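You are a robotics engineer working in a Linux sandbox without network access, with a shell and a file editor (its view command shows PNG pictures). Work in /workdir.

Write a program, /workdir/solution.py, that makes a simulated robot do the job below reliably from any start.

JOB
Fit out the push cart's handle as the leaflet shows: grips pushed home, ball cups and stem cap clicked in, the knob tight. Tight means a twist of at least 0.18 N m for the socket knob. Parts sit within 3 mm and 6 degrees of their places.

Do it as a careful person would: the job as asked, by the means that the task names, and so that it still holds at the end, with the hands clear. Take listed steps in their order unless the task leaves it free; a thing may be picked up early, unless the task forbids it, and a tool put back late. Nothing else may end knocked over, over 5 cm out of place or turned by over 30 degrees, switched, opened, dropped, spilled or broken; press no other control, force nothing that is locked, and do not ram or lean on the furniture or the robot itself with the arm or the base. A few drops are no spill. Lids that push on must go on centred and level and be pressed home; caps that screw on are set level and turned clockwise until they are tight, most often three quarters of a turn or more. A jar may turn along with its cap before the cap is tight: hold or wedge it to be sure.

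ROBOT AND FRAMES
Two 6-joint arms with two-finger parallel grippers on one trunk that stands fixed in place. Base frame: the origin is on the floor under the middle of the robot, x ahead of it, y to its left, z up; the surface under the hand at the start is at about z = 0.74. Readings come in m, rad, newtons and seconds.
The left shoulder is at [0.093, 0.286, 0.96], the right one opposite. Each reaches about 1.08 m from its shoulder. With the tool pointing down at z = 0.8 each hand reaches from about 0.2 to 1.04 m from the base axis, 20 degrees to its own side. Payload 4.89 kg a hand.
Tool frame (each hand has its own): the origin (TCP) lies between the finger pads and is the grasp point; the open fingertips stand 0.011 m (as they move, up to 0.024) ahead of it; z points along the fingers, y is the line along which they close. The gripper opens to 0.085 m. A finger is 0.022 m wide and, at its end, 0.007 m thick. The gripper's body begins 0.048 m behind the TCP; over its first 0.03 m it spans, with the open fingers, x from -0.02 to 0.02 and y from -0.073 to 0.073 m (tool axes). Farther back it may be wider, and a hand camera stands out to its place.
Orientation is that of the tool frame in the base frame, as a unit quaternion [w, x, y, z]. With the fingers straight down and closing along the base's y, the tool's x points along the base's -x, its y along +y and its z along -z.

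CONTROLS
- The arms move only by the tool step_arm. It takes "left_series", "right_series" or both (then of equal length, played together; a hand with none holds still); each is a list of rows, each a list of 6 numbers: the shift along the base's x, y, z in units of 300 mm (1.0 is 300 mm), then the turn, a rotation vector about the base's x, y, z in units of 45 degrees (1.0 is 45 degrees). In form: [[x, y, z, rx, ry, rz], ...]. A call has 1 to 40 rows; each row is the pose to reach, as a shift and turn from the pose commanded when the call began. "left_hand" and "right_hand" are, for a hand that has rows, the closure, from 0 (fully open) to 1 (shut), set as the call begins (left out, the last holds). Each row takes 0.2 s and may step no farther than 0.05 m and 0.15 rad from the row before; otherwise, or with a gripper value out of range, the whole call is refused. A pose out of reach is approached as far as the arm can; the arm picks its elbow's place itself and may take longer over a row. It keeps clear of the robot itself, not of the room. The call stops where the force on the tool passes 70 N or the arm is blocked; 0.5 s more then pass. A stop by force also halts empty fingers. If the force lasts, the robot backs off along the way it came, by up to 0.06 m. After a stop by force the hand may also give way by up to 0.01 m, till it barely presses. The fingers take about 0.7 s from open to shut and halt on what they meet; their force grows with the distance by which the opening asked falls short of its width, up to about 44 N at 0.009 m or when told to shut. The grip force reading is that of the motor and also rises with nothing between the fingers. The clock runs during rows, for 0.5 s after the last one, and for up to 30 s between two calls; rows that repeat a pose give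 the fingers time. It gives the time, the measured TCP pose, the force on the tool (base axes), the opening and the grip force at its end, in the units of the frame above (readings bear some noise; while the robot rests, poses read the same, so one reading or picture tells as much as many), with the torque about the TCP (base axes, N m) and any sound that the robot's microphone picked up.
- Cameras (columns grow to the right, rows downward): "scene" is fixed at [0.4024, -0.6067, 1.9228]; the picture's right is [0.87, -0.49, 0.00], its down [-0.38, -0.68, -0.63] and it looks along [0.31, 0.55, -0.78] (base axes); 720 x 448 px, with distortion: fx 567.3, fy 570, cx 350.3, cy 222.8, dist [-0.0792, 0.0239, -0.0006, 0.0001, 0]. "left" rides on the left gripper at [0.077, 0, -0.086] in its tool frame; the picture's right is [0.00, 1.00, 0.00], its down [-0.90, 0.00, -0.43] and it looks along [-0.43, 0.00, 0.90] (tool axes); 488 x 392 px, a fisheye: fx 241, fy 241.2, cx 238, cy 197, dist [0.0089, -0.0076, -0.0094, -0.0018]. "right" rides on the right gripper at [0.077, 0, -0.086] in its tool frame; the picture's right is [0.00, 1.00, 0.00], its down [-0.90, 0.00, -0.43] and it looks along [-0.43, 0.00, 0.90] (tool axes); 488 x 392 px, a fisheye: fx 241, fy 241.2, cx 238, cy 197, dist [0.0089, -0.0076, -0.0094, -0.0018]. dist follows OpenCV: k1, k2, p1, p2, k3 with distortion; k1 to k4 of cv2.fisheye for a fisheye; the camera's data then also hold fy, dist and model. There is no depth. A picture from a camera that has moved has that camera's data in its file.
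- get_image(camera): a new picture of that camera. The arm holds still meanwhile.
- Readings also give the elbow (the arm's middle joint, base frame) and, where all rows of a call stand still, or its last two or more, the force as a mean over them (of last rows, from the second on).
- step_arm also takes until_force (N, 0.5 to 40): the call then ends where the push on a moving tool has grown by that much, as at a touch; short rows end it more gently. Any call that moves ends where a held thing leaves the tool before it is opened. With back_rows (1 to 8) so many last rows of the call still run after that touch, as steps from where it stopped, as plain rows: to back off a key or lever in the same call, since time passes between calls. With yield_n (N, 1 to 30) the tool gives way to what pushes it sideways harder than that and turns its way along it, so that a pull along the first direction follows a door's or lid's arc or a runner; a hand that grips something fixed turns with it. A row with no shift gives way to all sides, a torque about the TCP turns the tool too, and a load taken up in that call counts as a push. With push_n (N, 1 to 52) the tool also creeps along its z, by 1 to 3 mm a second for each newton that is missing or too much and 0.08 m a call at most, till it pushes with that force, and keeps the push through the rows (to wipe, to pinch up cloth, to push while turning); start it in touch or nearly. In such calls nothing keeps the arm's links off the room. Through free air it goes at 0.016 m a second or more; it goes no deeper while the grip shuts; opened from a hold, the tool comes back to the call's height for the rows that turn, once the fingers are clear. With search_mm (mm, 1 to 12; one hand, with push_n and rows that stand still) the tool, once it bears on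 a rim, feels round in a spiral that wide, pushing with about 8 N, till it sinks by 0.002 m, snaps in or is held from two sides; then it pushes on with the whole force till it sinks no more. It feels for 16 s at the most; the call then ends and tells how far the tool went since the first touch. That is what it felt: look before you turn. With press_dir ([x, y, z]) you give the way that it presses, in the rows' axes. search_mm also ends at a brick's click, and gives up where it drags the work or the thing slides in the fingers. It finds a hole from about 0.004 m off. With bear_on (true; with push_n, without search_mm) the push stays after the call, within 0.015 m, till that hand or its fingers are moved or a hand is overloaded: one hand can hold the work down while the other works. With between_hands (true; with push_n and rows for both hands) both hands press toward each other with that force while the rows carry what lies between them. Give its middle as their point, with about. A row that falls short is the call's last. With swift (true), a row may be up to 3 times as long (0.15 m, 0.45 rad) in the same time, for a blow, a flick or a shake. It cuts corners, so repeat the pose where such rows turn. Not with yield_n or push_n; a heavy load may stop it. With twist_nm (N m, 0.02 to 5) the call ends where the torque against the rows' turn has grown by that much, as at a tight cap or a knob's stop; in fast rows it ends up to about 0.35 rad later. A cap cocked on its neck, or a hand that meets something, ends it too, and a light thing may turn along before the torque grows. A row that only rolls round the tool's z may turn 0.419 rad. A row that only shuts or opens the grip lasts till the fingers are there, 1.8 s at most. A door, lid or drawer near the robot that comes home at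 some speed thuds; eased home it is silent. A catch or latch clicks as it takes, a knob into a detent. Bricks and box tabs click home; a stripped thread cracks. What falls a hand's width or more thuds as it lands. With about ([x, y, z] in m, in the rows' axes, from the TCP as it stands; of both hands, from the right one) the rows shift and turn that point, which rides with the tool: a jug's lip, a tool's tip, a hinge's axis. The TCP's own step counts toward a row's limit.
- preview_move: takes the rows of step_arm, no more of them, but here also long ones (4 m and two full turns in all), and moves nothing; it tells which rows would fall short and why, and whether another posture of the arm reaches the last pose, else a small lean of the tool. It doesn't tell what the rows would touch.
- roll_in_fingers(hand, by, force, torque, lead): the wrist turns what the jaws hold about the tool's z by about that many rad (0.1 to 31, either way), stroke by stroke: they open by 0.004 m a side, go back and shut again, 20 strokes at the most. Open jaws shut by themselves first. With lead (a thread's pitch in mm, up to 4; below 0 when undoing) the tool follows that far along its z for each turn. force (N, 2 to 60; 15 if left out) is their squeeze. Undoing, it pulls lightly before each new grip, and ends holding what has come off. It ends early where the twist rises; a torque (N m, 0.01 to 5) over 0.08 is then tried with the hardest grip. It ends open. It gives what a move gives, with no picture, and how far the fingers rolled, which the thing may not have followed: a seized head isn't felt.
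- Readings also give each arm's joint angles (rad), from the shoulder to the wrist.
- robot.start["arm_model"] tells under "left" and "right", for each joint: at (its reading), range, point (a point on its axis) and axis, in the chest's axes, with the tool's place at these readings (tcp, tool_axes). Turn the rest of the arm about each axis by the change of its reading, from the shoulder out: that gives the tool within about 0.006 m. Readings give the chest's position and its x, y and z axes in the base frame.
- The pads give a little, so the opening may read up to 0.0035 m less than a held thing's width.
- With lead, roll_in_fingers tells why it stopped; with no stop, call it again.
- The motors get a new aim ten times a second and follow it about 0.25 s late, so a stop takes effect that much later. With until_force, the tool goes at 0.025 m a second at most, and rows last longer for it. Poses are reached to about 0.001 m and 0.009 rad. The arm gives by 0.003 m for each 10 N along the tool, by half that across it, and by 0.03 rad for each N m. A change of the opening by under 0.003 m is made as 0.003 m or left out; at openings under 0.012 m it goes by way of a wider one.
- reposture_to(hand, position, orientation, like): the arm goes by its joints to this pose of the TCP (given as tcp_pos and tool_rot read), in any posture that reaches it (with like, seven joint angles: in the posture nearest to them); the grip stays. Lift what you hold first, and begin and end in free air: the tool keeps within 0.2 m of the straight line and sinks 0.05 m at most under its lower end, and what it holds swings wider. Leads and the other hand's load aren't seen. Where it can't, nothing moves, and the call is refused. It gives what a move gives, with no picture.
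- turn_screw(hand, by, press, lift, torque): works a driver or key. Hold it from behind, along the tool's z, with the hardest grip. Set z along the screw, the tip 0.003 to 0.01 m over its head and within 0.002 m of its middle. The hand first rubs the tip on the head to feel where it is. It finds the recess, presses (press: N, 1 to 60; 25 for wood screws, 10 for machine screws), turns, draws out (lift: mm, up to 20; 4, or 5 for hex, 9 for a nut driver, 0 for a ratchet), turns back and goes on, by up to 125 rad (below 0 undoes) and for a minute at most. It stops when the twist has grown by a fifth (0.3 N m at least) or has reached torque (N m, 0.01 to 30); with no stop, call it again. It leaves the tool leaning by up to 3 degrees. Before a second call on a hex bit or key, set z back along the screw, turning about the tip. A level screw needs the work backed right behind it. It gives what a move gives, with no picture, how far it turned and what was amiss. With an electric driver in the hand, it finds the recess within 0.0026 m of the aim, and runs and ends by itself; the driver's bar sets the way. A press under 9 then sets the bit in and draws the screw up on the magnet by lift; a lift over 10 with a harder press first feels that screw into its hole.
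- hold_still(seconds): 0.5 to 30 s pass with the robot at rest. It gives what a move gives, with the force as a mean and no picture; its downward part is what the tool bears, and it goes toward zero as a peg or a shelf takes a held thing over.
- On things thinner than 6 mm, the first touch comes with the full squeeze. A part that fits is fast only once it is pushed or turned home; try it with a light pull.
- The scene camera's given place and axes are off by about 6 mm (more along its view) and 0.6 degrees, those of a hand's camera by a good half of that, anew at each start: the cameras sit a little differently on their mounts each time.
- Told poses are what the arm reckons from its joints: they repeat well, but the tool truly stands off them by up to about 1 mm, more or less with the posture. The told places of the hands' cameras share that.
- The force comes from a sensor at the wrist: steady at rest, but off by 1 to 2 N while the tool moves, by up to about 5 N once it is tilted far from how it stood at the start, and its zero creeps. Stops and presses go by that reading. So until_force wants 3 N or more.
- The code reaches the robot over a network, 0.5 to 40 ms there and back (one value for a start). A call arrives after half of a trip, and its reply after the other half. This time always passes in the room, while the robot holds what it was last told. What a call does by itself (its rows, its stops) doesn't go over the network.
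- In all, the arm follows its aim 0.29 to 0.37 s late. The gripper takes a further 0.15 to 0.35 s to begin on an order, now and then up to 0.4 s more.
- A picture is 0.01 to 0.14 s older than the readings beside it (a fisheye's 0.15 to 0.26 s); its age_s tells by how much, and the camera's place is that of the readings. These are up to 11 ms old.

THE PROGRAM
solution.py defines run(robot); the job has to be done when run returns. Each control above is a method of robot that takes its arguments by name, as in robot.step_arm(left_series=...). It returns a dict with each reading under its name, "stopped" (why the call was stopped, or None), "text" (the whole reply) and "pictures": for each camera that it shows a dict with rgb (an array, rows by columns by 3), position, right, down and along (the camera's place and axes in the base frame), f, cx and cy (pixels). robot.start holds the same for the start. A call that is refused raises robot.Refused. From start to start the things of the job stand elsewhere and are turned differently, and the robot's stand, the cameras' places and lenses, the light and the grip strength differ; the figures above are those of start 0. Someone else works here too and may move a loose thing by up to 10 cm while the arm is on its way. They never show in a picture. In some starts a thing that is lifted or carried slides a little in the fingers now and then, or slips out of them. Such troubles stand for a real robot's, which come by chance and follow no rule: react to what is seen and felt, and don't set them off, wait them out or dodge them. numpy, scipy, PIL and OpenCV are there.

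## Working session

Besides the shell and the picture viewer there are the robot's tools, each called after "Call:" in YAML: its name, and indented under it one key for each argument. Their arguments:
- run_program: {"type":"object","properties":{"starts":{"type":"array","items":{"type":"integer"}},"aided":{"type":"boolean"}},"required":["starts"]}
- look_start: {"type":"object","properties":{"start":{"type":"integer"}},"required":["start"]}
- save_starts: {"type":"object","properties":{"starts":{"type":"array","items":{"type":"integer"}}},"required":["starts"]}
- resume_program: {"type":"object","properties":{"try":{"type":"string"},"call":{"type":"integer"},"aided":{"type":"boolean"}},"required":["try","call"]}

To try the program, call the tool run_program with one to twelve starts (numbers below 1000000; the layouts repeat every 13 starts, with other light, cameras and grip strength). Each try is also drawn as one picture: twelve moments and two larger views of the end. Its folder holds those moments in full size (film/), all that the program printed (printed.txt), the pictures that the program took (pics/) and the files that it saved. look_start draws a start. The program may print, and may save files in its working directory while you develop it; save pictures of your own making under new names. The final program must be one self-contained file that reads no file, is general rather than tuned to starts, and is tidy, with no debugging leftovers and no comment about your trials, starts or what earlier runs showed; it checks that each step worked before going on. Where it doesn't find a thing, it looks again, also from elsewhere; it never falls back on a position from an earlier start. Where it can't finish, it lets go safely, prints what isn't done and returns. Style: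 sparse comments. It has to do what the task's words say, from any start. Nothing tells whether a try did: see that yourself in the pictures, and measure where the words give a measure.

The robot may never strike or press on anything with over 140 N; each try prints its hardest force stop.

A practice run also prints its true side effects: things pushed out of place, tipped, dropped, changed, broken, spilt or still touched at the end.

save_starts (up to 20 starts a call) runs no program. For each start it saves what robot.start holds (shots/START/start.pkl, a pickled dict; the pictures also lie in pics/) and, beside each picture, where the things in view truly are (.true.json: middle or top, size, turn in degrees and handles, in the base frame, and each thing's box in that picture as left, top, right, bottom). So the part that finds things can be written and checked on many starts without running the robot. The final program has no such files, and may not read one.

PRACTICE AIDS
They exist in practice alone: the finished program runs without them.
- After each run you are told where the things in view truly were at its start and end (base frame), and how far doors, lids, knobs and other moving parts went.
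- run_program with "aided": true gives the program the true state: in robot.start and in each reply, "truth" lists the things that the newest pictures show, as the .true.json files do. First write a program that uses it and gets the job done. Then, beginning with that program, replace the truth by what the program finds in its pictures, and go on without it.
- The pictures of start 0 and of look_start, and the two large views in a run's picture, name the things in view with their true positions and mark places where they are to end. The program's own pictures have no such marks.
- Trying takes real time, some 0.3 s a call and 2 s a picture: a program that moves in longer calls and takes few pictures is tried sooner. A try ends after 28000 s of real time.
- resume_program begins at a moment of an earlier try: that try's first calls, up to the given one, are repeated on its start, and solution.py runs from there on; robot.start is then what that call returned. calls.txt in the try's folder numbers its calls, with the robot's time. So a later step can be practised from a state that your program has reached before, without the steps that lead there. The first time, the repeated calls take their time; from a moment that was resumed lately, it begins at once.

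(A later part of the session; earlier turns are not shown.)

```bash
cd /workdir && cat p7_job.py
```

```text
# ---------------------------------------------------------------- the job

FAR_CORNER = np.array([1.12, 0.6])
SEARCH_ORDER = [BALLS, LIDS, SOCKETS, CAPS, CUPS, BRUSHES, TEES, PENCILS, HOLDERS, GRIPS, TUBES, KNOBS]
GRIP_LANES = Shape([slab(BAR_X - 35, BAR_X + 35, -BAR_END - 125, BAR_END + 125, -50, 60)])
TIGHT_TWIST = 0.3


def vantage(x, y, z, yaw=0, pitch=0):
    return frame([x, y, z], pointing(yaw * DEG, pitch * DEG))


def upright(part):
    """A part's pose; for a tee in its rack, without the lean that the jaws will take out of it."""
    if part.kind is not TEES or part.fallen:
        return part.pose
    return pivoted(part.pose, swing(part.pose[:3, 2], UP), np.array(TEES.hold) * MM)


def in_place(kind, pose, goal):
    axis = 0 if kind is GRIPS else 2
    lean = 0 if kind is BALLS else np.arccos(min(abs(pose[:3, axis] @ goal[:3, axis]), 1))
    off = norm(carry(pose, kind.shape.middle) - carry(goal, kind.shape.middle))
    return off < (4.5 if kind is TEES else 3) * MM and lean < 6 * DEG


class Job:
    def __init__(self, robot):
        self.rig = Rig(robot)
        self.hands = self.rig.hands
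        self.parts, self.fixtures, self.console = [], [], {}
        self.corner = AREA_LOW

    @property
    def bench(self):
        return BENCHTOP, frame([*self.corner, BENCH])

    def things(self, hand=None, but=(), loose=True):
        console = self.console.get(hand or self.hands[0])
        return [(shape, console) for shape in (CONSOLE, BOARD, STUDS) if console is not None] + self.fixtures + [
            (part.kind.shape, part.pose) for part in self.parts
            if part not in but and not part.lost and (loose or part.seated)]

    def filled(self, kinds):
        return [(kind.shape, self.console[self.hands[0]] @ seat) for kind in kinds for seat in kind.seats]

    def plan_seating(self, part, seat, things):
        if part.fallen and part.kind not in PEGS:
            return None
        goals = {hand: self.console[hand] @ seat for hand in self.hands}
        return next(plan_moves(self.hands, part, [goals], things, True), None)

    # ------------------------------------------------------------ looking

    def first_look(self):
        views = []
        for x, apart in ((0.8, 0.28), (0.7, 0.2), (0.88, 0.38)):
            self.rig.move_both([vantage(x, 0.12 + hand.sign * apart, 0.97) for hand in self.hands])
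            views += [hand.look() for hand in self.hands]
            rough = spot(views, CONSOLE, frame(DECK * UP, yaw=-45 * DEG), 90 * DEG, cell=4 * MM, most=1)
            if rough:
                return views, rough[0][0]
        raise DeadEnd("the console was not found")

    def survey(self):
        """Measures the console with each hand's camera, and finds the parts."""
        left, right = self.hands
        views, console = self.first_look()
        close = {left: [vantage(0.03, 0.04, 0.11), vantage(0.03, 0.03, 0.1, -80), vantage(0.07, 0.03, 0.1, -10, 28),
                        vantage(-0.01, 0.11, 0.1, 70)],
                 right: [vantage(0.025, -0.075, 0.11, 10), vantage(0.01, -0.065, 0.11, 90),
                         vantage(0.07, -0.07, 0.11, 25, 28), vantage(-0.01, -0.15, 0.11, -50)]}
        wide = {left: [vantage(0.92, 0.42, 0.92, 0, 20), vantage(0.72, 0.38, 0.93)],
                right: [vantage(0.92, -0.24, 0.93, 0, 25), vantage(0.72, -0.25, 0.95, -20)]}
        for near, far in ((left, right), (right, left)):
            own = []
            for pose, other in itertools.zip_longest(close[near], wide[far]):
                goals = {near: console @ pose, far: far.tool if other is None else other}
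                self.rig.move_both([goals[left], goals[right]])
                own.append(near.look())
                views += own[-1:] + ([] if other is None else [far.look()])
            self.console[near], error = calibrate(own, console)
            log("calibration", near.side, self.console[near][:3, 3], error, near.eye.seat * 1e3)
            if error > 0.4:
                raise Trouble("the console was not seen clearly")
        self.corner = spot_bench_corner(views)
        for kind in SEARCH_ORDER:
            poses = find(views, kind, self.things(), self.corner, FAR_CORNER, len(kind.seats))
            self.parts += [Part(kind, pose) for pose in poses]
            self.parts += [Part(kind, console, lost=True) for _ in kind.seats[len(poses):]]
        self.fixtures += spot_leaflet(views, self.things())
        for kinds, margin, height in (([BALLS], 24, 12), (PEGS, 21, 20)):
            row = [part.pose for part in self.parts if part.kind in kinds and not part.lost]
            self.fixtures += [rack_under(row, margin, height)] if len(row) > 1 else []
        log("missing", [part.kind.name for part in self.parts if part.lost])
        return True

    def look_from(self, hand, pose):
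        self.travel(hand, pose, OPEN)
        return hand.look()

    def look_around(self, part, place, height):
        hands = sorted(self.hands, key=lambda hand: abs(hand.base[1] - place[1]))
        return [self.look_from(*point) for point in viewpoints(hands, part.kind, place, self.things(but=[part]), height)]

    def inspect(self, part, place, guesses=()):
        """Looks closely at a place from three sides; returns the part's pose if it is there."""
        known, views = self.things(but=[part]), self.look_around(part, place, 0.065)
        pose = fit_anyhow(views, part.kind, known, self.bench, place, guesses) if len(views) > 1 else None
        log("inspected", part.kind.name, place, len(views), None if pose is None else (carry(pose, part.kind.shape.middle).round(4).tolist(), round(tilt_of(pose))), keep(part, place, known, len(views)))
        [show(view, [] if pose is None else [(part.kind.shape, pose)], f"inspect{k}") for k, view in enumerate(views)]
        return pose

    def search(self, part, views=()):
        """Finds a part again, near where it was or else anywhere on the bench; returns whether it did."""
        kind, near, views, tried = part.kind, part.middle[:2], list(views), []
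        part.lost = part.strayed = True
        for reach in (0.18, 1.0):
            if reach < 1:
                views += self.look_around(part, np.r_[np.clip(near, self.corner, [0.92, 0.56]), BENCH + 0.02], 0.16)
            else:
                views += [self.look_from(self.hands[y < 0.09], vantage(x, y, 0.96, 0, pitch))
                          for y in (0.45, 0.22, -0.02, -0.26) for x, pitch in ((0.7, 0), (0.9, 20))]
            low, high = np.maximum(near - reach, self.corner), np.minimum(near + reach, FAR_CORNER)
            for lead in leads(views, kind, self.things(), self.bench, low, high):
                if all(norm(lead - other) > 0.025 for other in tried):
                    tried.append(lead)
                    pose = self.inspect(part, lead)
                    if pose is not None:
                        part.pose, part.lost = pose, False
                        note("refound", self.hands[0], part)
                        return True
        return False

    def sight(self, hand, part):
        """Looks at a loose part from where the hand is; returns whether it is about where it was."""
        view, before = hand.look(), part.middle
        pose, quality = refine([view], part.kind, part.pose, self.things(hand, [part]), 5)
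        log("sighted", part.kind.name, between(part.pose, pose) * 1e3, round(quality, 2))
        show(view, [(part.kind.shape, pose)], "take")
        if quality > (0.35 if part.kind in RACKED + (HOLDERS, KNOBS) else 0.45):
            part.pose = pose
            return norm(part.middle - before) < 5 * MM
        hover, opening, labelled = hand.tool, hand.width, part.pose
        if not self.search(part, [view]) or norm(part.middle - before) > 5 * MM or part.kind not in RACKED or part.fallen:
            return False
        part.pose = frame(part.pose[:3, 3], turn(swing(labelled[:3, 2], part.pose[:3, 2])) @ labelled[:3, :3])
        self.travel(hand, hover, opening)
        return True

    # ------------------------------------------------------------ carrying

    def travel(self, hand, goal, opening=None, rest=2):
        for other in self.hands:
            if other is not hand and norm(between(other.tool, other.home)[:3]) > 0.02:
                self.hop(other, other.home)
        self.hop(hand, goal, opening, rest)

    def hop(self, hand, goal, opening=None, rest=0):
        things = self.things(hand, [hand.part])
        if hand.part:
            hand.follow(low_route(hand, goal, things, self.corner[0]) + [goal] * (rest + 1))
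        else:
            corners = high_route(hand, goal, max(hand.width, opening or 0), things)
            hand.move(*corners, opening=opening, stride=0.045, rest=rest)

    def take(self, part, plan):
        hand, kind = plan.hand, part.kind
        grasp = upright(part) @ plan.spin @ plan.grasp
        top = carry(part.pose, kind.shape.points)[:, 2].max()
        self.travel(hand, shifted(grasp, max(top + 0.036 - grasp[2, 3], 0.03) * UP), plan.opening)
        if not self.sight(hand, part):
            raise Trouble(f"the {kind.name} has moved")
        grasp = upright(part) @ plan.spin @ plan.grasp
        above = shifted(grasp, (hand.tool[2, 3] - grasp[2, 3] - 0.006) * UP)
        hand.move(above)
        if plan.room < 3 * MM or part.fallen:
            hand.settle(above)
        slim = part.fallen and kind in (TEES, PENCILS)
        for _ in range(2):
            if hand.tool[2, 3] - grasp[2, 3] > (-1 if slim else 2) * MM:
                hand.feel(shifted(grasp, -4 * MM * slim * UP), 5 if slim else 6, 5 * MM if slim else 0.01)
        caught = hand.tool[2, 3] - grasp[2, 3] < 2 * MM
        if caught:
            hand.jaws(26 * MM if kind is GRIPS else 0)
            log("grasp miss", between(hand.tool, grasp) * 1e3, hand.width)
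            caught = hand.grips(kind)
        if not caught:
            part.failures.append(plan.spin @ plan.grasp)
            hand.jaws(plan.opening)
            hand.move(above)
            raise Trouble(f"the {kind.name} was not caught")
        part.pose = part.pose @ plan.spin
        hand.part, hand.held = part, inv(hand.tool) @ part.pose
        hand.held[1, 3] -= (inv(hand.tool) @ grasp)[1, 3]
        note("grasped", hand)
        if kind not in PEGS or part.fallen:
            shift = way_clear(hand, part, self.things(hand, [part]))
            if shift.any():
                log("drawing out", shift * 1e3)
                hand.move(shifted(hand.tool, 2 * MM * UP), shifted(hand.tool, shift), stride=0.01)
        hand.move(shifted(hand.tool, (0.024 if kind in PEGS else 0.012) * UP), stride=0.012)

    def check_hold(self, hand):
        """Looks how the part sits in the fingers; returns the picture and how well the part was seen."""
        view, part = hand.look(), hand.part
        held, support = refit_held(view, part.kind, hand.held, self.things(hand, [part]))
        log("held", between(hand.held, held) * 1e3, round(support, 2))
        note("aim", hand)
        hand.held = held
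        return view, support

    def let_go(self, hand):
        part = hand.part
        part.pose, hand.part = hand.tool @ hand.held, None
        hand.jaws((part.kind.width + 6) * MM)
        hand.move(*raised(hand.tool, 15, 45), stride=0.02, rest=2)

    def set_down(self, hand, goal):
        """Puts the held part on the bench or back in its rack."""
        part = hand.part
        self.travel(hand, shifted(goal, 0.035 * UP) @ inv(hand.held))
        view, _ = self.check_hold(hand)
        show(view, [(part.kind.shape, view.tool @ hand.held)], "down")
        hand.move(shifted(goal, 0.025 * UP) @ inv(hand.held))
        hand.feel(shifted(goal, -0.008 * UP) @ inv(hand.held), 4)
        self.let_go(hand)
        part.lost = part.fallen or abs(part.pose[2, 3] - goal[2, 3]) > 4 * MM
        part.pose = frame([*part.pose[:2, 3], goal[2, 3]], goal[:3, :3])

    def free_places(self, part, things):
        """Places on the bench that stay clear of the whole job, the nearest first."""
        kind, console = part.kind, self.console[self.hands[0]]
        seat = console @ kind.seats[0]
        things = things + self.filled(STEPS)
        if not all(other.seated for other in self.parts if other.kind is GRIPS):
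            things.append((GRIP_LANES, console))
        length, size = [kind.shape.radius] * 2 if kind in PEGS else np.ptp(kind.shape.points[:, :2], axis=0) / 2
        low = self.corner + [size, length] + 0.02 + 0.05 * (part.fallen or kind is BALLS)
        grid = np.dstack(np.meshgrid(np.arange(low[0], 1.0, 0.015), np.arange(low[1], 0.56 - length, 0.015))).reshape(-1, 2)
        body = [end * (length - size) * seat[:3, 0] + (BENCH + z) * UP for end in (-1, 1) for z in (0.008, 0.03, 0.055)]
        room = np.min([shape.distances(pose, np.c_[grid, np.zeros(len(grid))] + point, 0.15)
                       for shape, pose in things for point in body], 0) - size
        cost = norm(grid - part.middle[:2], axis=1) + 0.5 * norm(grid - seat[:2, 3], axis=1) \
            + 6 * np.maximum((0.08 if part.fallen else 0.04) - room, 0)
        spots = [grid[k] for k in np.argsort(cost) if room[k] > (-0.015 if kind in PEGS else 0.012)]
        return [dict.fromkeys(self.hands, frame([*xy, BENCH], seat[:3, :3])) for xy in spots[:90:6] + spots[90:390:20]]

    def plan_aside(self, part, things, roundabout=False):
        """A move that turns a fallen part up or makes a part ready to fit; if roundabout, one that leads to that."""
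        kind = part.kind
        later = things + self.filled(STEPS[:STEPS.index(kind)])
        for plan in plan_moves(self.hands, part, self.free_places(part, things), things, False):
            moved = Part(kind, plan.goal)
            if (moved.fallen and tilt_of(moved.pose) < tilt_of(part.pose) - 40 or self.plan_seating(moved, kind.seats[0], later)
                    or roundabout and self.plan_aside(moved, things)):
                return plan
        return None

    def set_aside(self, part):
        """Moves a part to a free place; returns whether there was a way to."""
        things = self.things(but=[part])
        plan = self.plan_aside(part, things) or part.fallen and self.plan_aside(part, things, True)
        if plan:
            log("===== aside", part.kind.name, plan.hand.side, round(plan.room * 1e3, 1), plan.goal[:3, 3], pitches(part, plan), round(tilt_of(plan.goal)))
            self.take(part, plan)
            self.set_down(plan.hand, plan.goal)
        return bool(plan)

    # ------------------------------------------------------------ seating

    def aim(self, hand, goal):
        """Looks at the held part over its goal; returns the goal as this picture has it."""
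        view, support = self.check_hold(hand)
        part, console = hand.part, self.console[hand]
        held = (part.kind.shape, view.tool @ hand.held)
        seen, sure = fit_pose([view], CONSOLE, console, steps(x=0.7, y=0.7, z=0.2), (2, 2),
                              self.things(hand, [part])[3:] + [held])
        log("console", between(console, seen) * 1e3, round(sure, 2))
        show(view, [held, (CONSOLE, seen)], "aim")
        if support < 0.35:
            raise Trouble(f"the {part.kind.name} does not sit in the fingers as it should")
        return seen @ inv(console) @ goal if sure > 0.4 else goal

    def short(self, hand, goal):
        """How many mm the held part is from home."""
        return between(goal, hand.tool @ hand.held)[:3] @ way_out(hand.part.kind, goal) / MM

    def enter(self, hand, goal):
        """Leads the held part into its seat till it bears; returns the goal as last seen."""
        kind = hand.part.kind
        way = way_out(kind, goal)
        enough = {GRIPS: kind.entry - 8, KNOBS: 7.4, LIDS: 3, BALLS: 3}.get(kind, kind.entry / 2)
        for attempt, (ahead, aside) in enumerate(((0, 0), (1.6, 0), (-1.6, 0), (0, 1.2), (0, -1.2))):
            start = shifted(goal, way * (kind.entry + 12) * MM) @ inv(hand.held)
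            hand.move(start, stride=0.01, rest=2) if attempt else self.travel(hand, start)
            side = hand.tool[:3, 1]
            seen = shifted(self.aim(hand, goal), (ahead * np.cross(side, way) + aside * side) * MM)
            home = seen @ inv(hand.held)
            mouth = shifted(home, way * (kind.entry + 2.5) * MM)
            hand.move(mouth, stride=0.01, rest=1)
            hand.settle(mouth)
            self.rig.snaps = 0
            depth = {GRIPS: kind.entry - 15}.get(kind, -6) * MM
            touched = kind is TEES and hand.feel(shifted(home, way * (kind.entry - 4) * MM), 3, 1.5 * MM)
            touched = touched or hand.feel(shifted(home, way * depth), 8 if kind is GRIPS else 4)
            log("first touch", touched, round(self.short(hand, seen), 2), between(hand.tool, home) * 1e3)
            if self.short(hand, seen) > enough and kind is not TEES:
                hand.search(-way, min(4 + 2 * attempt, 8))
                log("searched", round(self.short(hand, seen), 2), between(hand.tool, home) * 1e3)
            if self.short(hand, seen) <= enough:
                return seen
            hand.move(shifted(hand.tool, way * 8 * MM), stride=0.005)
        hand.part.failures.append(inv(hand.held))
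        raise Trouble(f"the {kind.name} did not go in")

    def push_home(self, hand, goal):
        """Pushes a grip up to its collar, with a fresh hold as long as a gap shows."""
        part, way, held = hand.part, way_out(GRIPS, goal), hand.held
        for force in (32, 40, 40):
            hand.jaws(0)
            hand.feel(shifted(hand.tool, -way * (self.short(hand, goal) + 16) * MM), force)
            log("pushed", round(self.short(hand, goal), 2))
            self.let_go(hand)
            view = hand.look()
            pose, support = fit_pose([view], GRIP, goal, [np.r_[way * MM, 0, 0, 0]] + steps(x=0.4, z=0.3, rx=0.3, rz=0.3),
                                     (40, 2), self.things(hand, [part]))
            gap = between(goal, pose)[:3] @ way
            log("gap", round(gap * 1e3, 1), round(support, 2))
            show(view, [(GRIP, pose)], "gap")
            if gap < 2 * MM:
                return
            grasp = shifted(goal, gap * way) @ inv(held)
            hand.move(*raised(grasp, 40, 0), opening=(GRIPS.width + 12) * MM, stride=0.01, rest=2)
            hand.part = part
        self.let_go(hand)
        raise DeadEnd("a foam grip does not go home")

    def click_in(self, hand, goal):
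        """Presses a cup or the cap till it snaps: first in the jaws, then with the fingertips on its top."""
        kind = hand.part.kind
        hand.push(-UP, 28, 8 * MM)
        log("pressed", round(self.short(hand, goal), 2), self.rig.snaps)
        self.let_go(hand)
        opening = 26 * MM if kind is CUPS else 0
        top = carry(goal, kind.shape.points)[:, 2].max() + finger_joints(opening)[1] * MM
        pose = frame([*goal[:2, 3], top], turn(swing(hand.tool[:3, 2], -UP)) @ hand.tool[:3, :3])
        for force in (28, 38):
            if not self.rig.snaps:
                hand.move(*raised(pose, 14), opening=opening, stride=0.01, rest=3)
                hand.push(-UP, force, 16 * MM)
                log("fingertips", (hand.tool[2, 3] - top) / MM, self.rig.snaps)
                hand.move(*raised(pose, 35), stride=0.02, rest=2)

    def tighten(self, hand, goal):
        """Turns the knob down a lobe at a time, and the last of the way by degrees."""
        grasp, aim = inv(hand.held), hand.tool
        start = frame([*goal[:2, 3], (hand.tool @ hand.held)[2, 3]], goal[:3, :3])
        idle = hand.reading("wrist_torque")[2]

        def pose(angle, down=0.0):
            return shifted(start, -(min(0.15 * stroke, 3) + down) * MM * UP) @ frame(yaw=-angle * DEG) @ grasp

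        for stroke in range(50):
            angle = 0
            while angle < 70:
                arc = [pose(a, 1.5 * (stroke < 3)) for a in np.arange(72, angle, -6)[::-1]]
                stopped = hand.play(arc + [pose(72)], start=aim, twist_nm=0.25)
                aim, angle = (hand.tool, yaw_of(grasp @ inv(hand.tool) @ start) / DEG) if stopped else (pose(72), 72)
                twists = []
                while stopped and (len(twists) < 3 or twists[-1] > 0.11) and len(twists) < 20:
                    angle += 1.2
                    hand.play([pose(angle)] * 3, start=aim)
                    aim = pose(angle)
                    twists.append(hand.reading("wrist_torque")[2] - idle)
                    log("twist", stroke, round(angle, 1), round(twists[-1], 2))
                    if sum(twists[-2:]) / 2 > TIGHT_TWIST:
                        self.let_go(hand)
                        return
            hand.jaws((KNOBS.width + 8) * MM)
            idle = (idle + hand.reading("wrist_torque")[2]) / 2
            hand.play([pose(a) for a in np.linspace(angle, 0, 12)[1:]], start=aim)
            aim = pose(0)
            hand.jaws(0)
            if not hand.grips(KNOBS):
                raise Trouble("the knob came off its stud")
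        self.let_go(hand)
        raise DeadEnd("the knob does not get tight")

    def seat(self, part, plan):
        hand, kind, goal = plan.hand, part.kind, plan.goal
        if kind is KNOBS:
            goal = stroke_start(hand, goal, plan.grasp, self.things(hand, [part]))
        goal = self.enter(hand, goal)
        fasten = {GRIPS: self.push_home, CAPS: self.click_in, CUPS: self.click_in, KNOBS: self.tighten}.get(kind)
        fasten(hand, goal) if fasten else self.let_go(hand)
        if kind is KNOBS:
            goal = frame(goal[:3, 3], part.pose[:3, :3])
        elif kind is not GRIPS:
            self.confirm(hand, part, goal)
        note("done", hand, part)
        part.pose, part.seated = goal, True

    def confirm(self, hand, part, goal):
        """Looks whether a part that has been let go sits in its seat; in doubt, from all sides."""
        kind, view, others = part.kind, hand.look(), self.things(hand, [part])
        pose, support = fit_pose([view], kind.shape, goal, steps(x=0.5, y=0.5, z=0.3, rx=1, ry=1), (2, 2), others)
        coloured = view.filling(kind.shape, pose, others)[1]
        log("seated", between(goal, pose) * 1e3, round(coloured, 2), round(support, 2))
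        show(view, [(kind.shape, pose)], "done")
        heard = self.rig.snaps or kind not in (CAPS, CUPS)
        if heard and support > (0.4 if kind is TEES else 0.55) and coloured > 0.35 and in_place(kind, pose, goal):
            return
        pose = self.inspect(part, carry(goal, kind.shape.middle), [goal])
        if pose is None or part.kind is not BALLS and pose[2, 2] < 0 or not in_place(kind, pose, goal):
            part.pose, part.lost, part.strayed = goal if pose is None else pose, pose is None, True
            raise Trouble(f"the {kind.name} does not sit in its place")

    # ------------------------------------------------------------ the steps

    def advance(self, kind, seat):
        """Fits a part to the seat and returns True, or else moves one thing that stands in the way of that."""
        loose = sorted((part for part in self.parts if part.kind is kind and not part.seated),
                       key=lambda part: -part.strayed - part.pose[1, 3] * (np.sign(seat[1, 3]) if kind is GRIPS else 1))
        if not loose:
            part = Part(kind, self.console[self.hands[0]] @ seat)
            if not self.search(part):
                raise DeadEnd(f"no {kind.name} was found")
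            self.parts.append(part)
            return False
        movable = [part for part in self.parts if not part.seated and (part.kind not in RACKED or part.strayed)]
        for part in loose:
            plan = self.plan_seating(part, seat, self.things(but=[part]))
            if plan and not crowding(part, plan, [other for other in movable if other is not part], 3 * MM):
                log("=====", kind.name, plan.hand.side, round(plan.room * 1e3, 1), round(plan.cost, 2), pitches(part, plan))
                self.take(part, plan)
                self.seat(part, plan)
                return True
            if part.fallen and not plan and self.set_aside(part):
                return False
        for part in loose:
            others = [other for other in movable if other is not part]
            plan = self.plan_seating(part, seat, self.things(but=movable + [part]))
            crowd = crowding(part, plan, others, ROOMY) if plan else []
            if any(map(self.set_aside, crowd + [part] * (part in movable))):
                return False
        raise DeadEnd(f"there is no way to get at the {kind.name}")

    def free_hemmed(self):
        """Moves a part aside that earlier steps would leave too little room to pick up; returns whether none is left."""
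        for part in self.parts:
            earlier = self.filled(STEPS[:STEPS.index(part.kind)])
            if part.kind not in RACKED and clearance(part.kind.shape.points, [part.pose], earlier, 0.05) < 0.045:
                plan = self.plan_seating(part, part.kind.seats[0], self.things(loose=False) + earlier)
                if (plan is None or plan.room < 4 * MM) and self.set_aside(part):
                    return False
        return True

    def put_away(self, hand):
        """Puts down what a hand still holds after a mishap."""
        part = hand.part
        if not hand.grips(part.kind):
            part.pose, part.lost, hand.part = hand.tool @ hand.held, True, None
            note("dropped", hand, part)
            return
        hand.move(shifted(hand.tool, 0.02 * UP))
        things = self.things(but=[part])
        places = [] if part.kind in RACKED else self.free_places(part, things)
        plan = next(plan_moves(self.hands, part, places, things, False), None)
        self.set_down(hand, plan.goal if plan else part.pose)

    def recover(self):
        for hand in self.hands:
            if hand.part:
                self.put_away(hand)
        for part in [part for part in self.parts if part.lost]:
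            if not self.search(part):
                self.parts.remove(part)

    def persist(self, step, *arguments):
        """Repeats a step until it reports that it is done, and clears up after each mishap."""
        reason = "it makes no headway"
        for _ in range(12):
            try:
                self.recover()
                if step(*arguments):
                    return
            except Trouble as trouble:
                log("TROUBLE", trouble)
                reason = trouble
        raise DeadEnd(reason)

    def withdraw(self):
        """Leaves both hands empty and clear of the work."""
        for hand in self.hands:
            with suppress(Trouble):
                if hand.part:
                    self.put_away(hand)
            with suppress(Trouble):
                if hand.part:
                    hand.feel(shifted(hand.tool, (BENCH - hand.tool[2, 3]) * UP), 4, 0.01)
                    self.let_go(hand)
            with suppress(Trouble):
                self.hop(hand, hand.home)


def run(robot):
    job = Job(robot)
    remaining = [(kind, seat) for kind in STEPS for seat in kind.seats]
    try:
        job.persist(job.survey)
        job.persist(job.free_hemmed)
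        while remaining:
            job.persist(job.advance, *remaining[0])
            remaining.pop(0)
    except DeadEnd as reason:
        print(f"Stopped: {reason}. Not fitted: {', '.join(kind.name for kind, _ in remaining)}.")
    else:
        print("The handle is fitted out.")
    finally:
        job.withdraw()
```

```bash
cd /workdir && cat p1_geometry.py p2_models.py
```

```text
"""Fits out the push cart's handle console, step by step as its leaflet shows."""
import itertools
from contextlib import suppress
from dataclasses import dataclass, field
from functools import cached_property, lru_cache

import cv2
import numpy as np
from scipy.ndimage import gaussian_filter, gaussian_filter1d, map_coordinates, maximum_filter, minimum_filter
from scipy.optimize import least_squares
from scipy.spatial import ConvexHull
from scipy.spatial.transform import Rotation

MM = 0.001
DEG = np.pi / 180
UP = np.array([0.0, 0.0, 1.0])
inv = np.linalg.inv
norm = np.linalg.norm


# ---------------------------------------------------------------- geometry

def turn(vector):
    return Rotation.from_rotvec(vector).as_matrix()


def frame(at=(0, 0, 0), axes=None, yaw=0.0):
    pose = np.eye(4)
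    pose[:3, :3] = turn(yaw * UP) if axes is None else axes
    pose[:3, 3] = at
    return pose


def carry(pose, points):
    return np.asarray(points) @ pose[:3, :3].T + pose[:3, 3]


def shifted(pose, shift):
    return frame(pose[:3, 3] + shift, pose[:3, :3])


def nudged(pose, step):
    """The pose shifted by step[:3] and turned about its own origin by step[3:]."""
    return frame(pose[:3, 3] + step[:3], turn(step[3:]) @ pose[:3, :3])


def pivoted(pose, vector, point):
    """The pose turned about one of its own points."""
    axes = turn(vector) @ pose[:3, :3]
    return frame(carry(pose, point) - axes @ point, axes)


def between(start, end):
    """The step that nudges start into end."""
    return np.r_[end[:3, 3] - start[:3, 3], Rotation.from_matrix(end[:3, :3] @ start[:3, :3].T).as_rotvec()]


def swing(source, target):
    """The least turn, as a vector, that takes one direction into another."""
    axis = np.cross(source, target)
    return unit(axis) * np.arctan2(norm(axis), source @ target)


def yaw_of(pose):
    return np.arctan2(pose[1, 0], pose[0, 0])


def tilt_of(pose):
    """How many degrees a pose's z leans from the vertical."""
    return np.arccos(np.clip(pose[2, 2], -1, 1)) / DEG


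def wrap(angle, period=2 * np.pi):
    return (angle + period / 2) % period - period / 2


def unit(vector):
    return vector / (norm(vector, axis=-1, keepdims=True) + 1e-12)


def heading(angle):
    return np.array([np.cos(angle), np.sin(angle), 0.0])


def circle(radius, z, x=0, y=0, count=40):
    angle = np.arange(count) * 2 * np.pi / count
    return np.c_[x + radius * np.cos(angle), y + radius * np.sin(angle), np.full(count, z)]


def oblong(x0, x1, y0, y1, z, corner=0):
    if not corner:
        return np.array([[x1, y1, z], [x0, y1, z], [x0, y0, z], [x1, y0, z]], float)
    centres = oblong(x0 + corner, x1 - corner, y0 + corner, y1 - corner, z)
    return np.array([centre + corner * heading((k + j / 4) * np.pi / 2)
                     for k, centre in enumerate(centres) for j in range(5)])


def lathe(*profile, x=0, y=0):
    return np.vstack([circle(radius, z, x, y) for radius, z in profile])


def rod(radius, z0, z1, bevel=0.0, x=0, y=0):
    if not bevel:
        return lathe((radius, z0), (radius, z1), x=x, y=y)
    return lathe((radius - bevel, z0), (radius, z0 + bevel), (radius, z1 - bevel),
                 (radius - bevel, z1), x=x, y=y)


def slab(x0, x1, y0, y1, z0, z1, corner=0, bevel=0.0):
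    layers = [(bevel, z0), (0, z0 + bevel), (0, z1 - bevel), (bevel, z1)] if bevel else [(0, z0), (0, z1)]
    return np.vstack([oblong(x0 + d, x1 - d, y0 + d, y1 - d, z, max(corner - d, 0.1) if corner else 0)
                      for d, z in layers])


def sphere(radius, count=900):
    z = (np.arange(count) + 0.5) / count * 2 - 1
    angle = np.arange(count) * np.pi * (3 - np.sqrt(5))
    return radius * np.c_[np.sqrt(1 - z * z) * np.cos(angle), np.sqrt(1 - z * z) * np.sin(angle), z]


class Shape:
    """Convex pieces and flat closed rims (anticlockwise, seen from outside), given in mm."""

    def __init__(self, pieces, rims=(), colour=None):
        loops = [np.asarray(points, float) * MM for points in list(pieces) + list(rims)]
        ends = np.cumsum([len(points) for points in loops])
        spans = [np.arange(end - len(points), end) for end, points in zip(ends, loops)]
        self.points = np.vstack(loops)
        self.pieces, self.rims = spans[:len(pieces)], spans[len(pieces):]
        self.colour = colour
        self.planes = [self._faces(points) for points in loops[:len(pieces)]]
        self.boxes = [(points.min(0), points.max(0)) for points in loops[:len(pieces)]]
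        self.middle = (self.points.min(0) + self.points.max(0)) / 2
        self.radius = norm(self.points - self.middle, axis=1).max()

    @staticmethod
    def _faces(points):
        normals = ConvexHull(points).equations[:, :3]
        normals = normals[np.unique(np.round(normals * 3), axis=0, return_index=True)[1]]
        normals = np.vstack([normals, np.eye(3), -np.eye(3)])
        return np.c_[normals, -(points @ normals.T).max(0)]

    def distances(self, pose, points, limit=0.03):
        """About how far each point is from the shape, at most limit; below 0 inside."""
        local = (points - pose[:3, 3]) @ pose[:3, :3]
        found = np.full(len(points), limit)
        close = np.flatnonzero(norm(local - self.middle, axis=1) < self.radius + limit)
        for planes, (low, high) in zip(self.planes, self.boxes):
            near = close[((local[close] > low - limit) & (local[close] < high + limit)).all(1)]
            found[near] = np.minimum(found[near], (local[near] @ planes[:, :3].T + planes[:, 3]).max(1))
        return found

    @lru_cache(maxsize=64)
    def skin(self, spacing, pieces=None):
        """Points spread over the surface, or over that of the first so many pieces."""
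        found = []
        for piece in self.pieces[:pieces]:
            for a, b, c in self.points[piece][ConvexHull(self.points[piece]).simplices]:
                count = int(max(norm(a - b), norm(b - c), norm(c - a)) / spacing * 1.5) + 1
                u, v = np.tril_indices(count + 1)
                found.append(a + np.outer(u, b - a) / count + np.outer(v, c - b) / count)
        found = np.vstack(found)
        outermost = found[np.argsort(-norm(found - self.middle, axis=1))]
        return outermost[np.unique(np.round(outermost / spacing), axis=0, return_index=True)[1]]

    @cached_property
    def core(self):
        """Points well inside the first piece, which bears the shape's colour."""
        points = self.points[self.pieces[0]]
        picks = np.random.default_rng(0).integers(len(points), size=(2, 120))
        mix = np.linspace(0, 1, 120)[:, None]
        return 0.8 * (mix * points[picks[0]] + (1 - mix) * points[picks[1]]) + 0.2 * points.mean(0)

    def struck(self, pose, eye, rays, skip=None):
        """How many times its own length each ray goes from the eye till it meets a piece other than skip."""
        start, rays = (eye - pose[:3, 3]) @ pose[:3, :3], rays @ pose[:3, :3]
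        found = np.full(len(rays), np.inf)
        near = np.flatnonzero(norm(np.cross(unit(rays), self.middle - start), axis=1) < self.radius)
        for index, planes in enumerate(self.planes if len(near) else ()):
            slope = rays[near] @ planes[:, :3].T + 1e-12
            cut = -(planes[:, :3] @ start + planes[:, 3]) / slope
            enter, leave = np.where(slope < 0, cut, 0).max(1), np.where(slope > 0, cut, np.inf).min(1)
            met = (enter < leave) & (True if skip is None else skip[near] != index)
            found[near[met]] = np.minimum(found[near[met]], enter[met])
        return found

    def pierced(self, pose, eye, points, reach=1.0, skip=None):
        """Which sight lines from the eye, up to reach times as far as the points, pass through the shape."""
        return self.struck(pose, eye, points - eye, skip) < reach


# ---------------------------------------------------------------- the gripper

def finger_joints(opening):
    """In mm, in the tool's y and z: the pad's face and tip, and the joints of one finger's links."""
    face = opening / MM / 2
    knuckle = np.array([face + 7.5, -77.5 + np.sqrt(57.5 ** 2 - (face - 5.7) ** 2)])
    swing = np.arcsin(37 / 57.5) - np.arcsin((face - 5.7) / 57.5)
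    crank = np.array([30.6, -83.5]) + 31.8 * np.array([np.cos(swing - 0.13), np.sin(swing - 0.13)])
    return face, knuckle[1] + 44.5, knuckle, knuckle + [18, -6.5], crank


def finger_shape(opening):
    face, tip, knuckle, heel, crank = finger_joints(opening)

    def link(half_width, *joints):
        return np.array([[x, y + 6.5 * np.cos(a), z + 6.5 * np.sin(a)] for x in (-half_width, half_width)
                         for y, z in joints for a in np.arange(8) * np.pi / 4])

    side = [slab(-11, 11, face, face + 7.5, tip - 37.5, tip),
            slab(-7.5, 7.5, face + 7, face + 14, tip - 42, tip - 10),
            link(13.5, knuckle, heel), link(19.5, (13.2, -77.5), knuckle), link(13.5, heel, crank),
            link(13.5, crank, (30.6, -83.5))]
    return Shape(side + [points * [1, -1, 1] for points in side] + [slab(-37, 37, -37, 37, -150, -65, 25)])


@lru_cache(maxsize=None)
def hand_points(opening_mm):
    """The surface of the gripper, its camera and the wrist."""
    fingers = finger_shape(opening_mm * MM)
    fine, coarse = fingers.skin(3.5 * MM), fingers.skin(7 * MM)
    bulk = Shape([slab(30, 100, -24, 24, -135, -72), rod(45, -300, -140)]).skin(12 * MM)
    return np.vstack([fine[fine[:, 2] > -20 * MM], coarse[coarse[:, 2] <= -20 * MM], bulk])


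# ---------------------------------------------------------------- the console
# Its frame: the middle cup hole on its top face; x away from the bar, y along the bar.

BENCH = 0.74
DECK = BENCH + 50 * MM
BAR_X, BAR_Z, BAR_END, COLLAR = -56, 3.6, 158.2, 56


def along_bar(points):
    return points[:, [0, 2, 1]] + [BAR_X, 0, BAR_Z]


CONSOLE = Shape(
    [slab(-26, 86, -110, 110, -26, 0, 11.5), slab(20.2, 72, -206.2, -90, -26, 0, 11.5),
     slab(28.2, 63.8, 100, 130.3, -26, 0, 3), slab(-74, -26, -23, 23, -14.4, 20.2, 3, 1.5),
     along_bar(rod(11, -BAR_END, BAR_END, 1.5)), along_bar(rod(15.7, COLLAR - 4, COLLAR)),
     along_bar(rod(15.7, -COLLAR, 4 - COLLAR))],
    [circle(12.7, 0, 0, y) for y in (-60, 0, 60)] + [circle(2.75, 0, 60, y) for y in (-12, -40, -68)]
    + [circle(6.7, 0, -4, -96), circle(4, 0, 60, -96), oblong(35.6, 78.2, 9.7, 100.4, 0),
       oblong(35.5, 56.6, 115.7, 126.8, 0)], "grey")


# ---------------------------------------------------------------- the parts

def star(radius, z):
    angle = np.arange(60) * np.pi / 30
    spoke = radius + 1.7 * np.sin(5 * angle)
    return np.c_[spoke * np.cos(angle), spoke * np.sin(angle), np.full(60, z)]


def sleeve(squash=1.0):
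    size = np.array([1, squash, 1])
    return Shape([rod(16.7, -50, 50, 1.7)[:, [2, 0, 1]] * size],
                 [circle(11.5, 50)[:, [2, 0, 1]] * size, circle(11.5, -50)[::-1, [2, 0, 1]] * size], "dark")


GRIP = sleeve()
CAP = Shape([rod(13.7, 0, 14.1, 0.8)], [circle(12.9, 14.4), circle(13.7, 0)[::-1], circle(5, 0)[::-1]], "red")
CUP = Shape([rod(20, 9.8, 22.4, 1), rod(12, 0, 11, 0.8)], [circle(15, 22.4), circle(11.5, 0)[::-1]], "green")
BALL = Shape([sphere(21.4)], [], "white")
LID = Shape([slab(-49, 49, -25, 25, 6.3, 10, 3), slab(-45, 45, -21, 21, 0, 7), slab(-20, 20, -5, 5, 9, 24, 1)],
            [oblong(-49, 49, -25, 25, 10, 3), oblong(-19.8, 19.8, -4.7, 4.7, 23.8)], "blue")
TEE = Shape([lathe((0.8, 0), (2.1, 6), (2.1, 45)), lathe((2.1, 44), (5.4, 53), (5.4, 54))], [], "orange")
PENCIL = Shape([rod(3.2, 0, 74), lathe((3.2, 73.5), (0.5, 88))], [], "yellow")
BRUSH = Shape([rod(5.8, 0, 52), rod(5.8, 51, 69), rod(8.7, 68, 77), rod(8.1, 76, 96)], [], "blue")
HOLDER = Shape([rod(38, 0, 55.8, 0.6), slab(36, 53, -9.8, 9.8, 48, 55.8), slab(43, 53, -9.8, 9.8, 26, 50)],
               [circle(35.3, 55.8)], "dark")
HOOK = Shape([slab(37, 53, -9.7, 9.7, 53, 56)], [], "grey")
SOCKET = Shape([np.vstack([rod(14.1, 0, 12, 0.6), rod(20.9, 0, 12, 0.6, 54)]), rod(20.9, 0, 35, 0.3, 54)],
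               [circle(15.35, 35, 54), circle(4.3, 12), circle(3.4, 12, 22)], "red")
KNOB = Shape([np.vstack([star(15.1, 11), star(15.1, 20.1), star(12.9, 22.4)]), rod(10.1, 0, 12)],
             [star(15.3, 20.3), circle(9.8, 0)[::-1]], "dark")
TUBE = Shape([rod(14.85, 0, 100, 1), rod(17.7, 96, 110.6, 1.3)], [circle(12.9, 110.7)], "dark")
BOARD = Shape([slab(-78, 92, -97, 97, -50, -40), slab(-22, 82, -60, 60, -41, -25)], [], "grey")
BENCHTOP = Shape([slab(0, 580, 0, 1100, -50, 0)])
SUNK = Shape([rod(30, 0, 19)])
SPECK = Shape([sphere(10, 60)])
STUDS = Shape([rod(4.5, 20, 30, x=-54), rod(3.5, 0, 21, x=46, y=-130), rod(3, 0, 10, x=46, y=-152)], [], "grey")


def at(x, y, z, yaw=0):
    return frame(np.array([x, y, z]) * MM, yaw=yaw * DEG)


@dataclass(eq=False)
class Kind:
    """A sort of part. Lengths are in mm, angles in degrees; heights count from the part's origin."""
    name: str
    shape: Shape
    seats: list
    entry: float             # its way from the mouth of its seat to home
    width: float             # what the jaws close on
    hold: tuple              # the middle of that
    tip: float               # the lowest that the fingertips may come
    period: float = 0        # the turn after which it looks the same; 0 if it is round
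    keyed: bool = False      # whether it has to be turned one way in its seat
    rest: float = 0          # its height over the bench as it is laid out
    pitches: tuple = (0, 15, 30)
    across: tuple = (0,)     # the ways that the hand may head
    around: tuple = (0,)     # turns of the whole grasp about the part's axis
    along: tuple = (0,)      # shifts of the whole grasp along the part's x


STEEP = (0, 15, 25, 35, 45)
GRIPS = Kind("foam grip", GRIP, [at(BAR_X, side * (COLLAR + 50), BAR_Z, -90 * side) for side in (1, -1)],
             BAR_END - COLLAR, 33, (-20, 0, 0), -12, 180, True, rest=16.5, pitches=(0, 15, -15), across=(0, 180),
             along=(0, -14, 18))
CAPS = Kind("stem cap", CAP, [at(-54, 0, 20.2)], 9.6, 28, (0, 0, 9), 2.5)
CUPS = Kind("ball cup", CUP, [at(0, y, -10) for y in (-60, 0, 60)], 10, 39.5, (0, 0, 18), 12)
BALLS = Kind("golf ball", BALL, [at(0, y, 27.3) for y in (0, -60, 60)], 6, 42.7, (0, 0, 0), -11, rest=30, pitches=STEEP)
LIDS = Kind("lid", LID, [at(57, 55, -6.5, 90)], 6.5, 10, (0, 0, 19), 12, 180, True, across=(0, 180))
TEES = Kind("golf tee", TEE, [at(60, y, -22) for y in (-12, -40, -68)], 22, 10.8, (0, 0, 53), 38, rest=5, pitches=STEEP)
PENCILS = Kind("pencil", PENCIL, [at(60, -96, -22)], 22, 7, (0, 0, 64), 48, rest=5, pitches=STEEP)
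BRUSHES = Kind("brush", BRUSH, [at(-4, -96, -22)], 22, 17.6, (0, 0, 72), 58, rest=5, pitches=STEEP)
HOLDERS = Kind("drink holder", HOLDER, [at(46, 169.2, -48, -90)], 22, 4.4, (0, -36, 46), 34, 360, True,
               pitches=(0, 15), across=(0, 180), around=(0, 180, 40, 140, -45, -135, -90))
SOCKETS = Kind("umbrella socket", SOCKET, [at(46, -130, 0, -90)], 21, 42, (54, 0, 26), 14, 360, True,
               pitches=(0, 15), across=tuple(range(0, 360, 30)))
KNOBS = Kind("knob", KNOB, [at(46, -130, 13)], 8, 31.6, (0, 1.2, 17), 9, 72, across=(0, 180))
TUBES = Kind("umbrella tube", TUBE, [at(46, -184, 12)], 24, 35.6, (0, 0, 103), 88)
STEPS = [GRIPS, CAPS, CUPS, BALLS, LIDS, TEES, PENCILS, BRUSHES, HOLDERS, SOCKETS, KNOBS, TUBES]
PEGS = (TEES, PENCILS, BRUSHES)
RACKED = PEGS + (BALLS,)
SQUAT = (CAPS, CUPS, SOCKETS, KNOBS)
```

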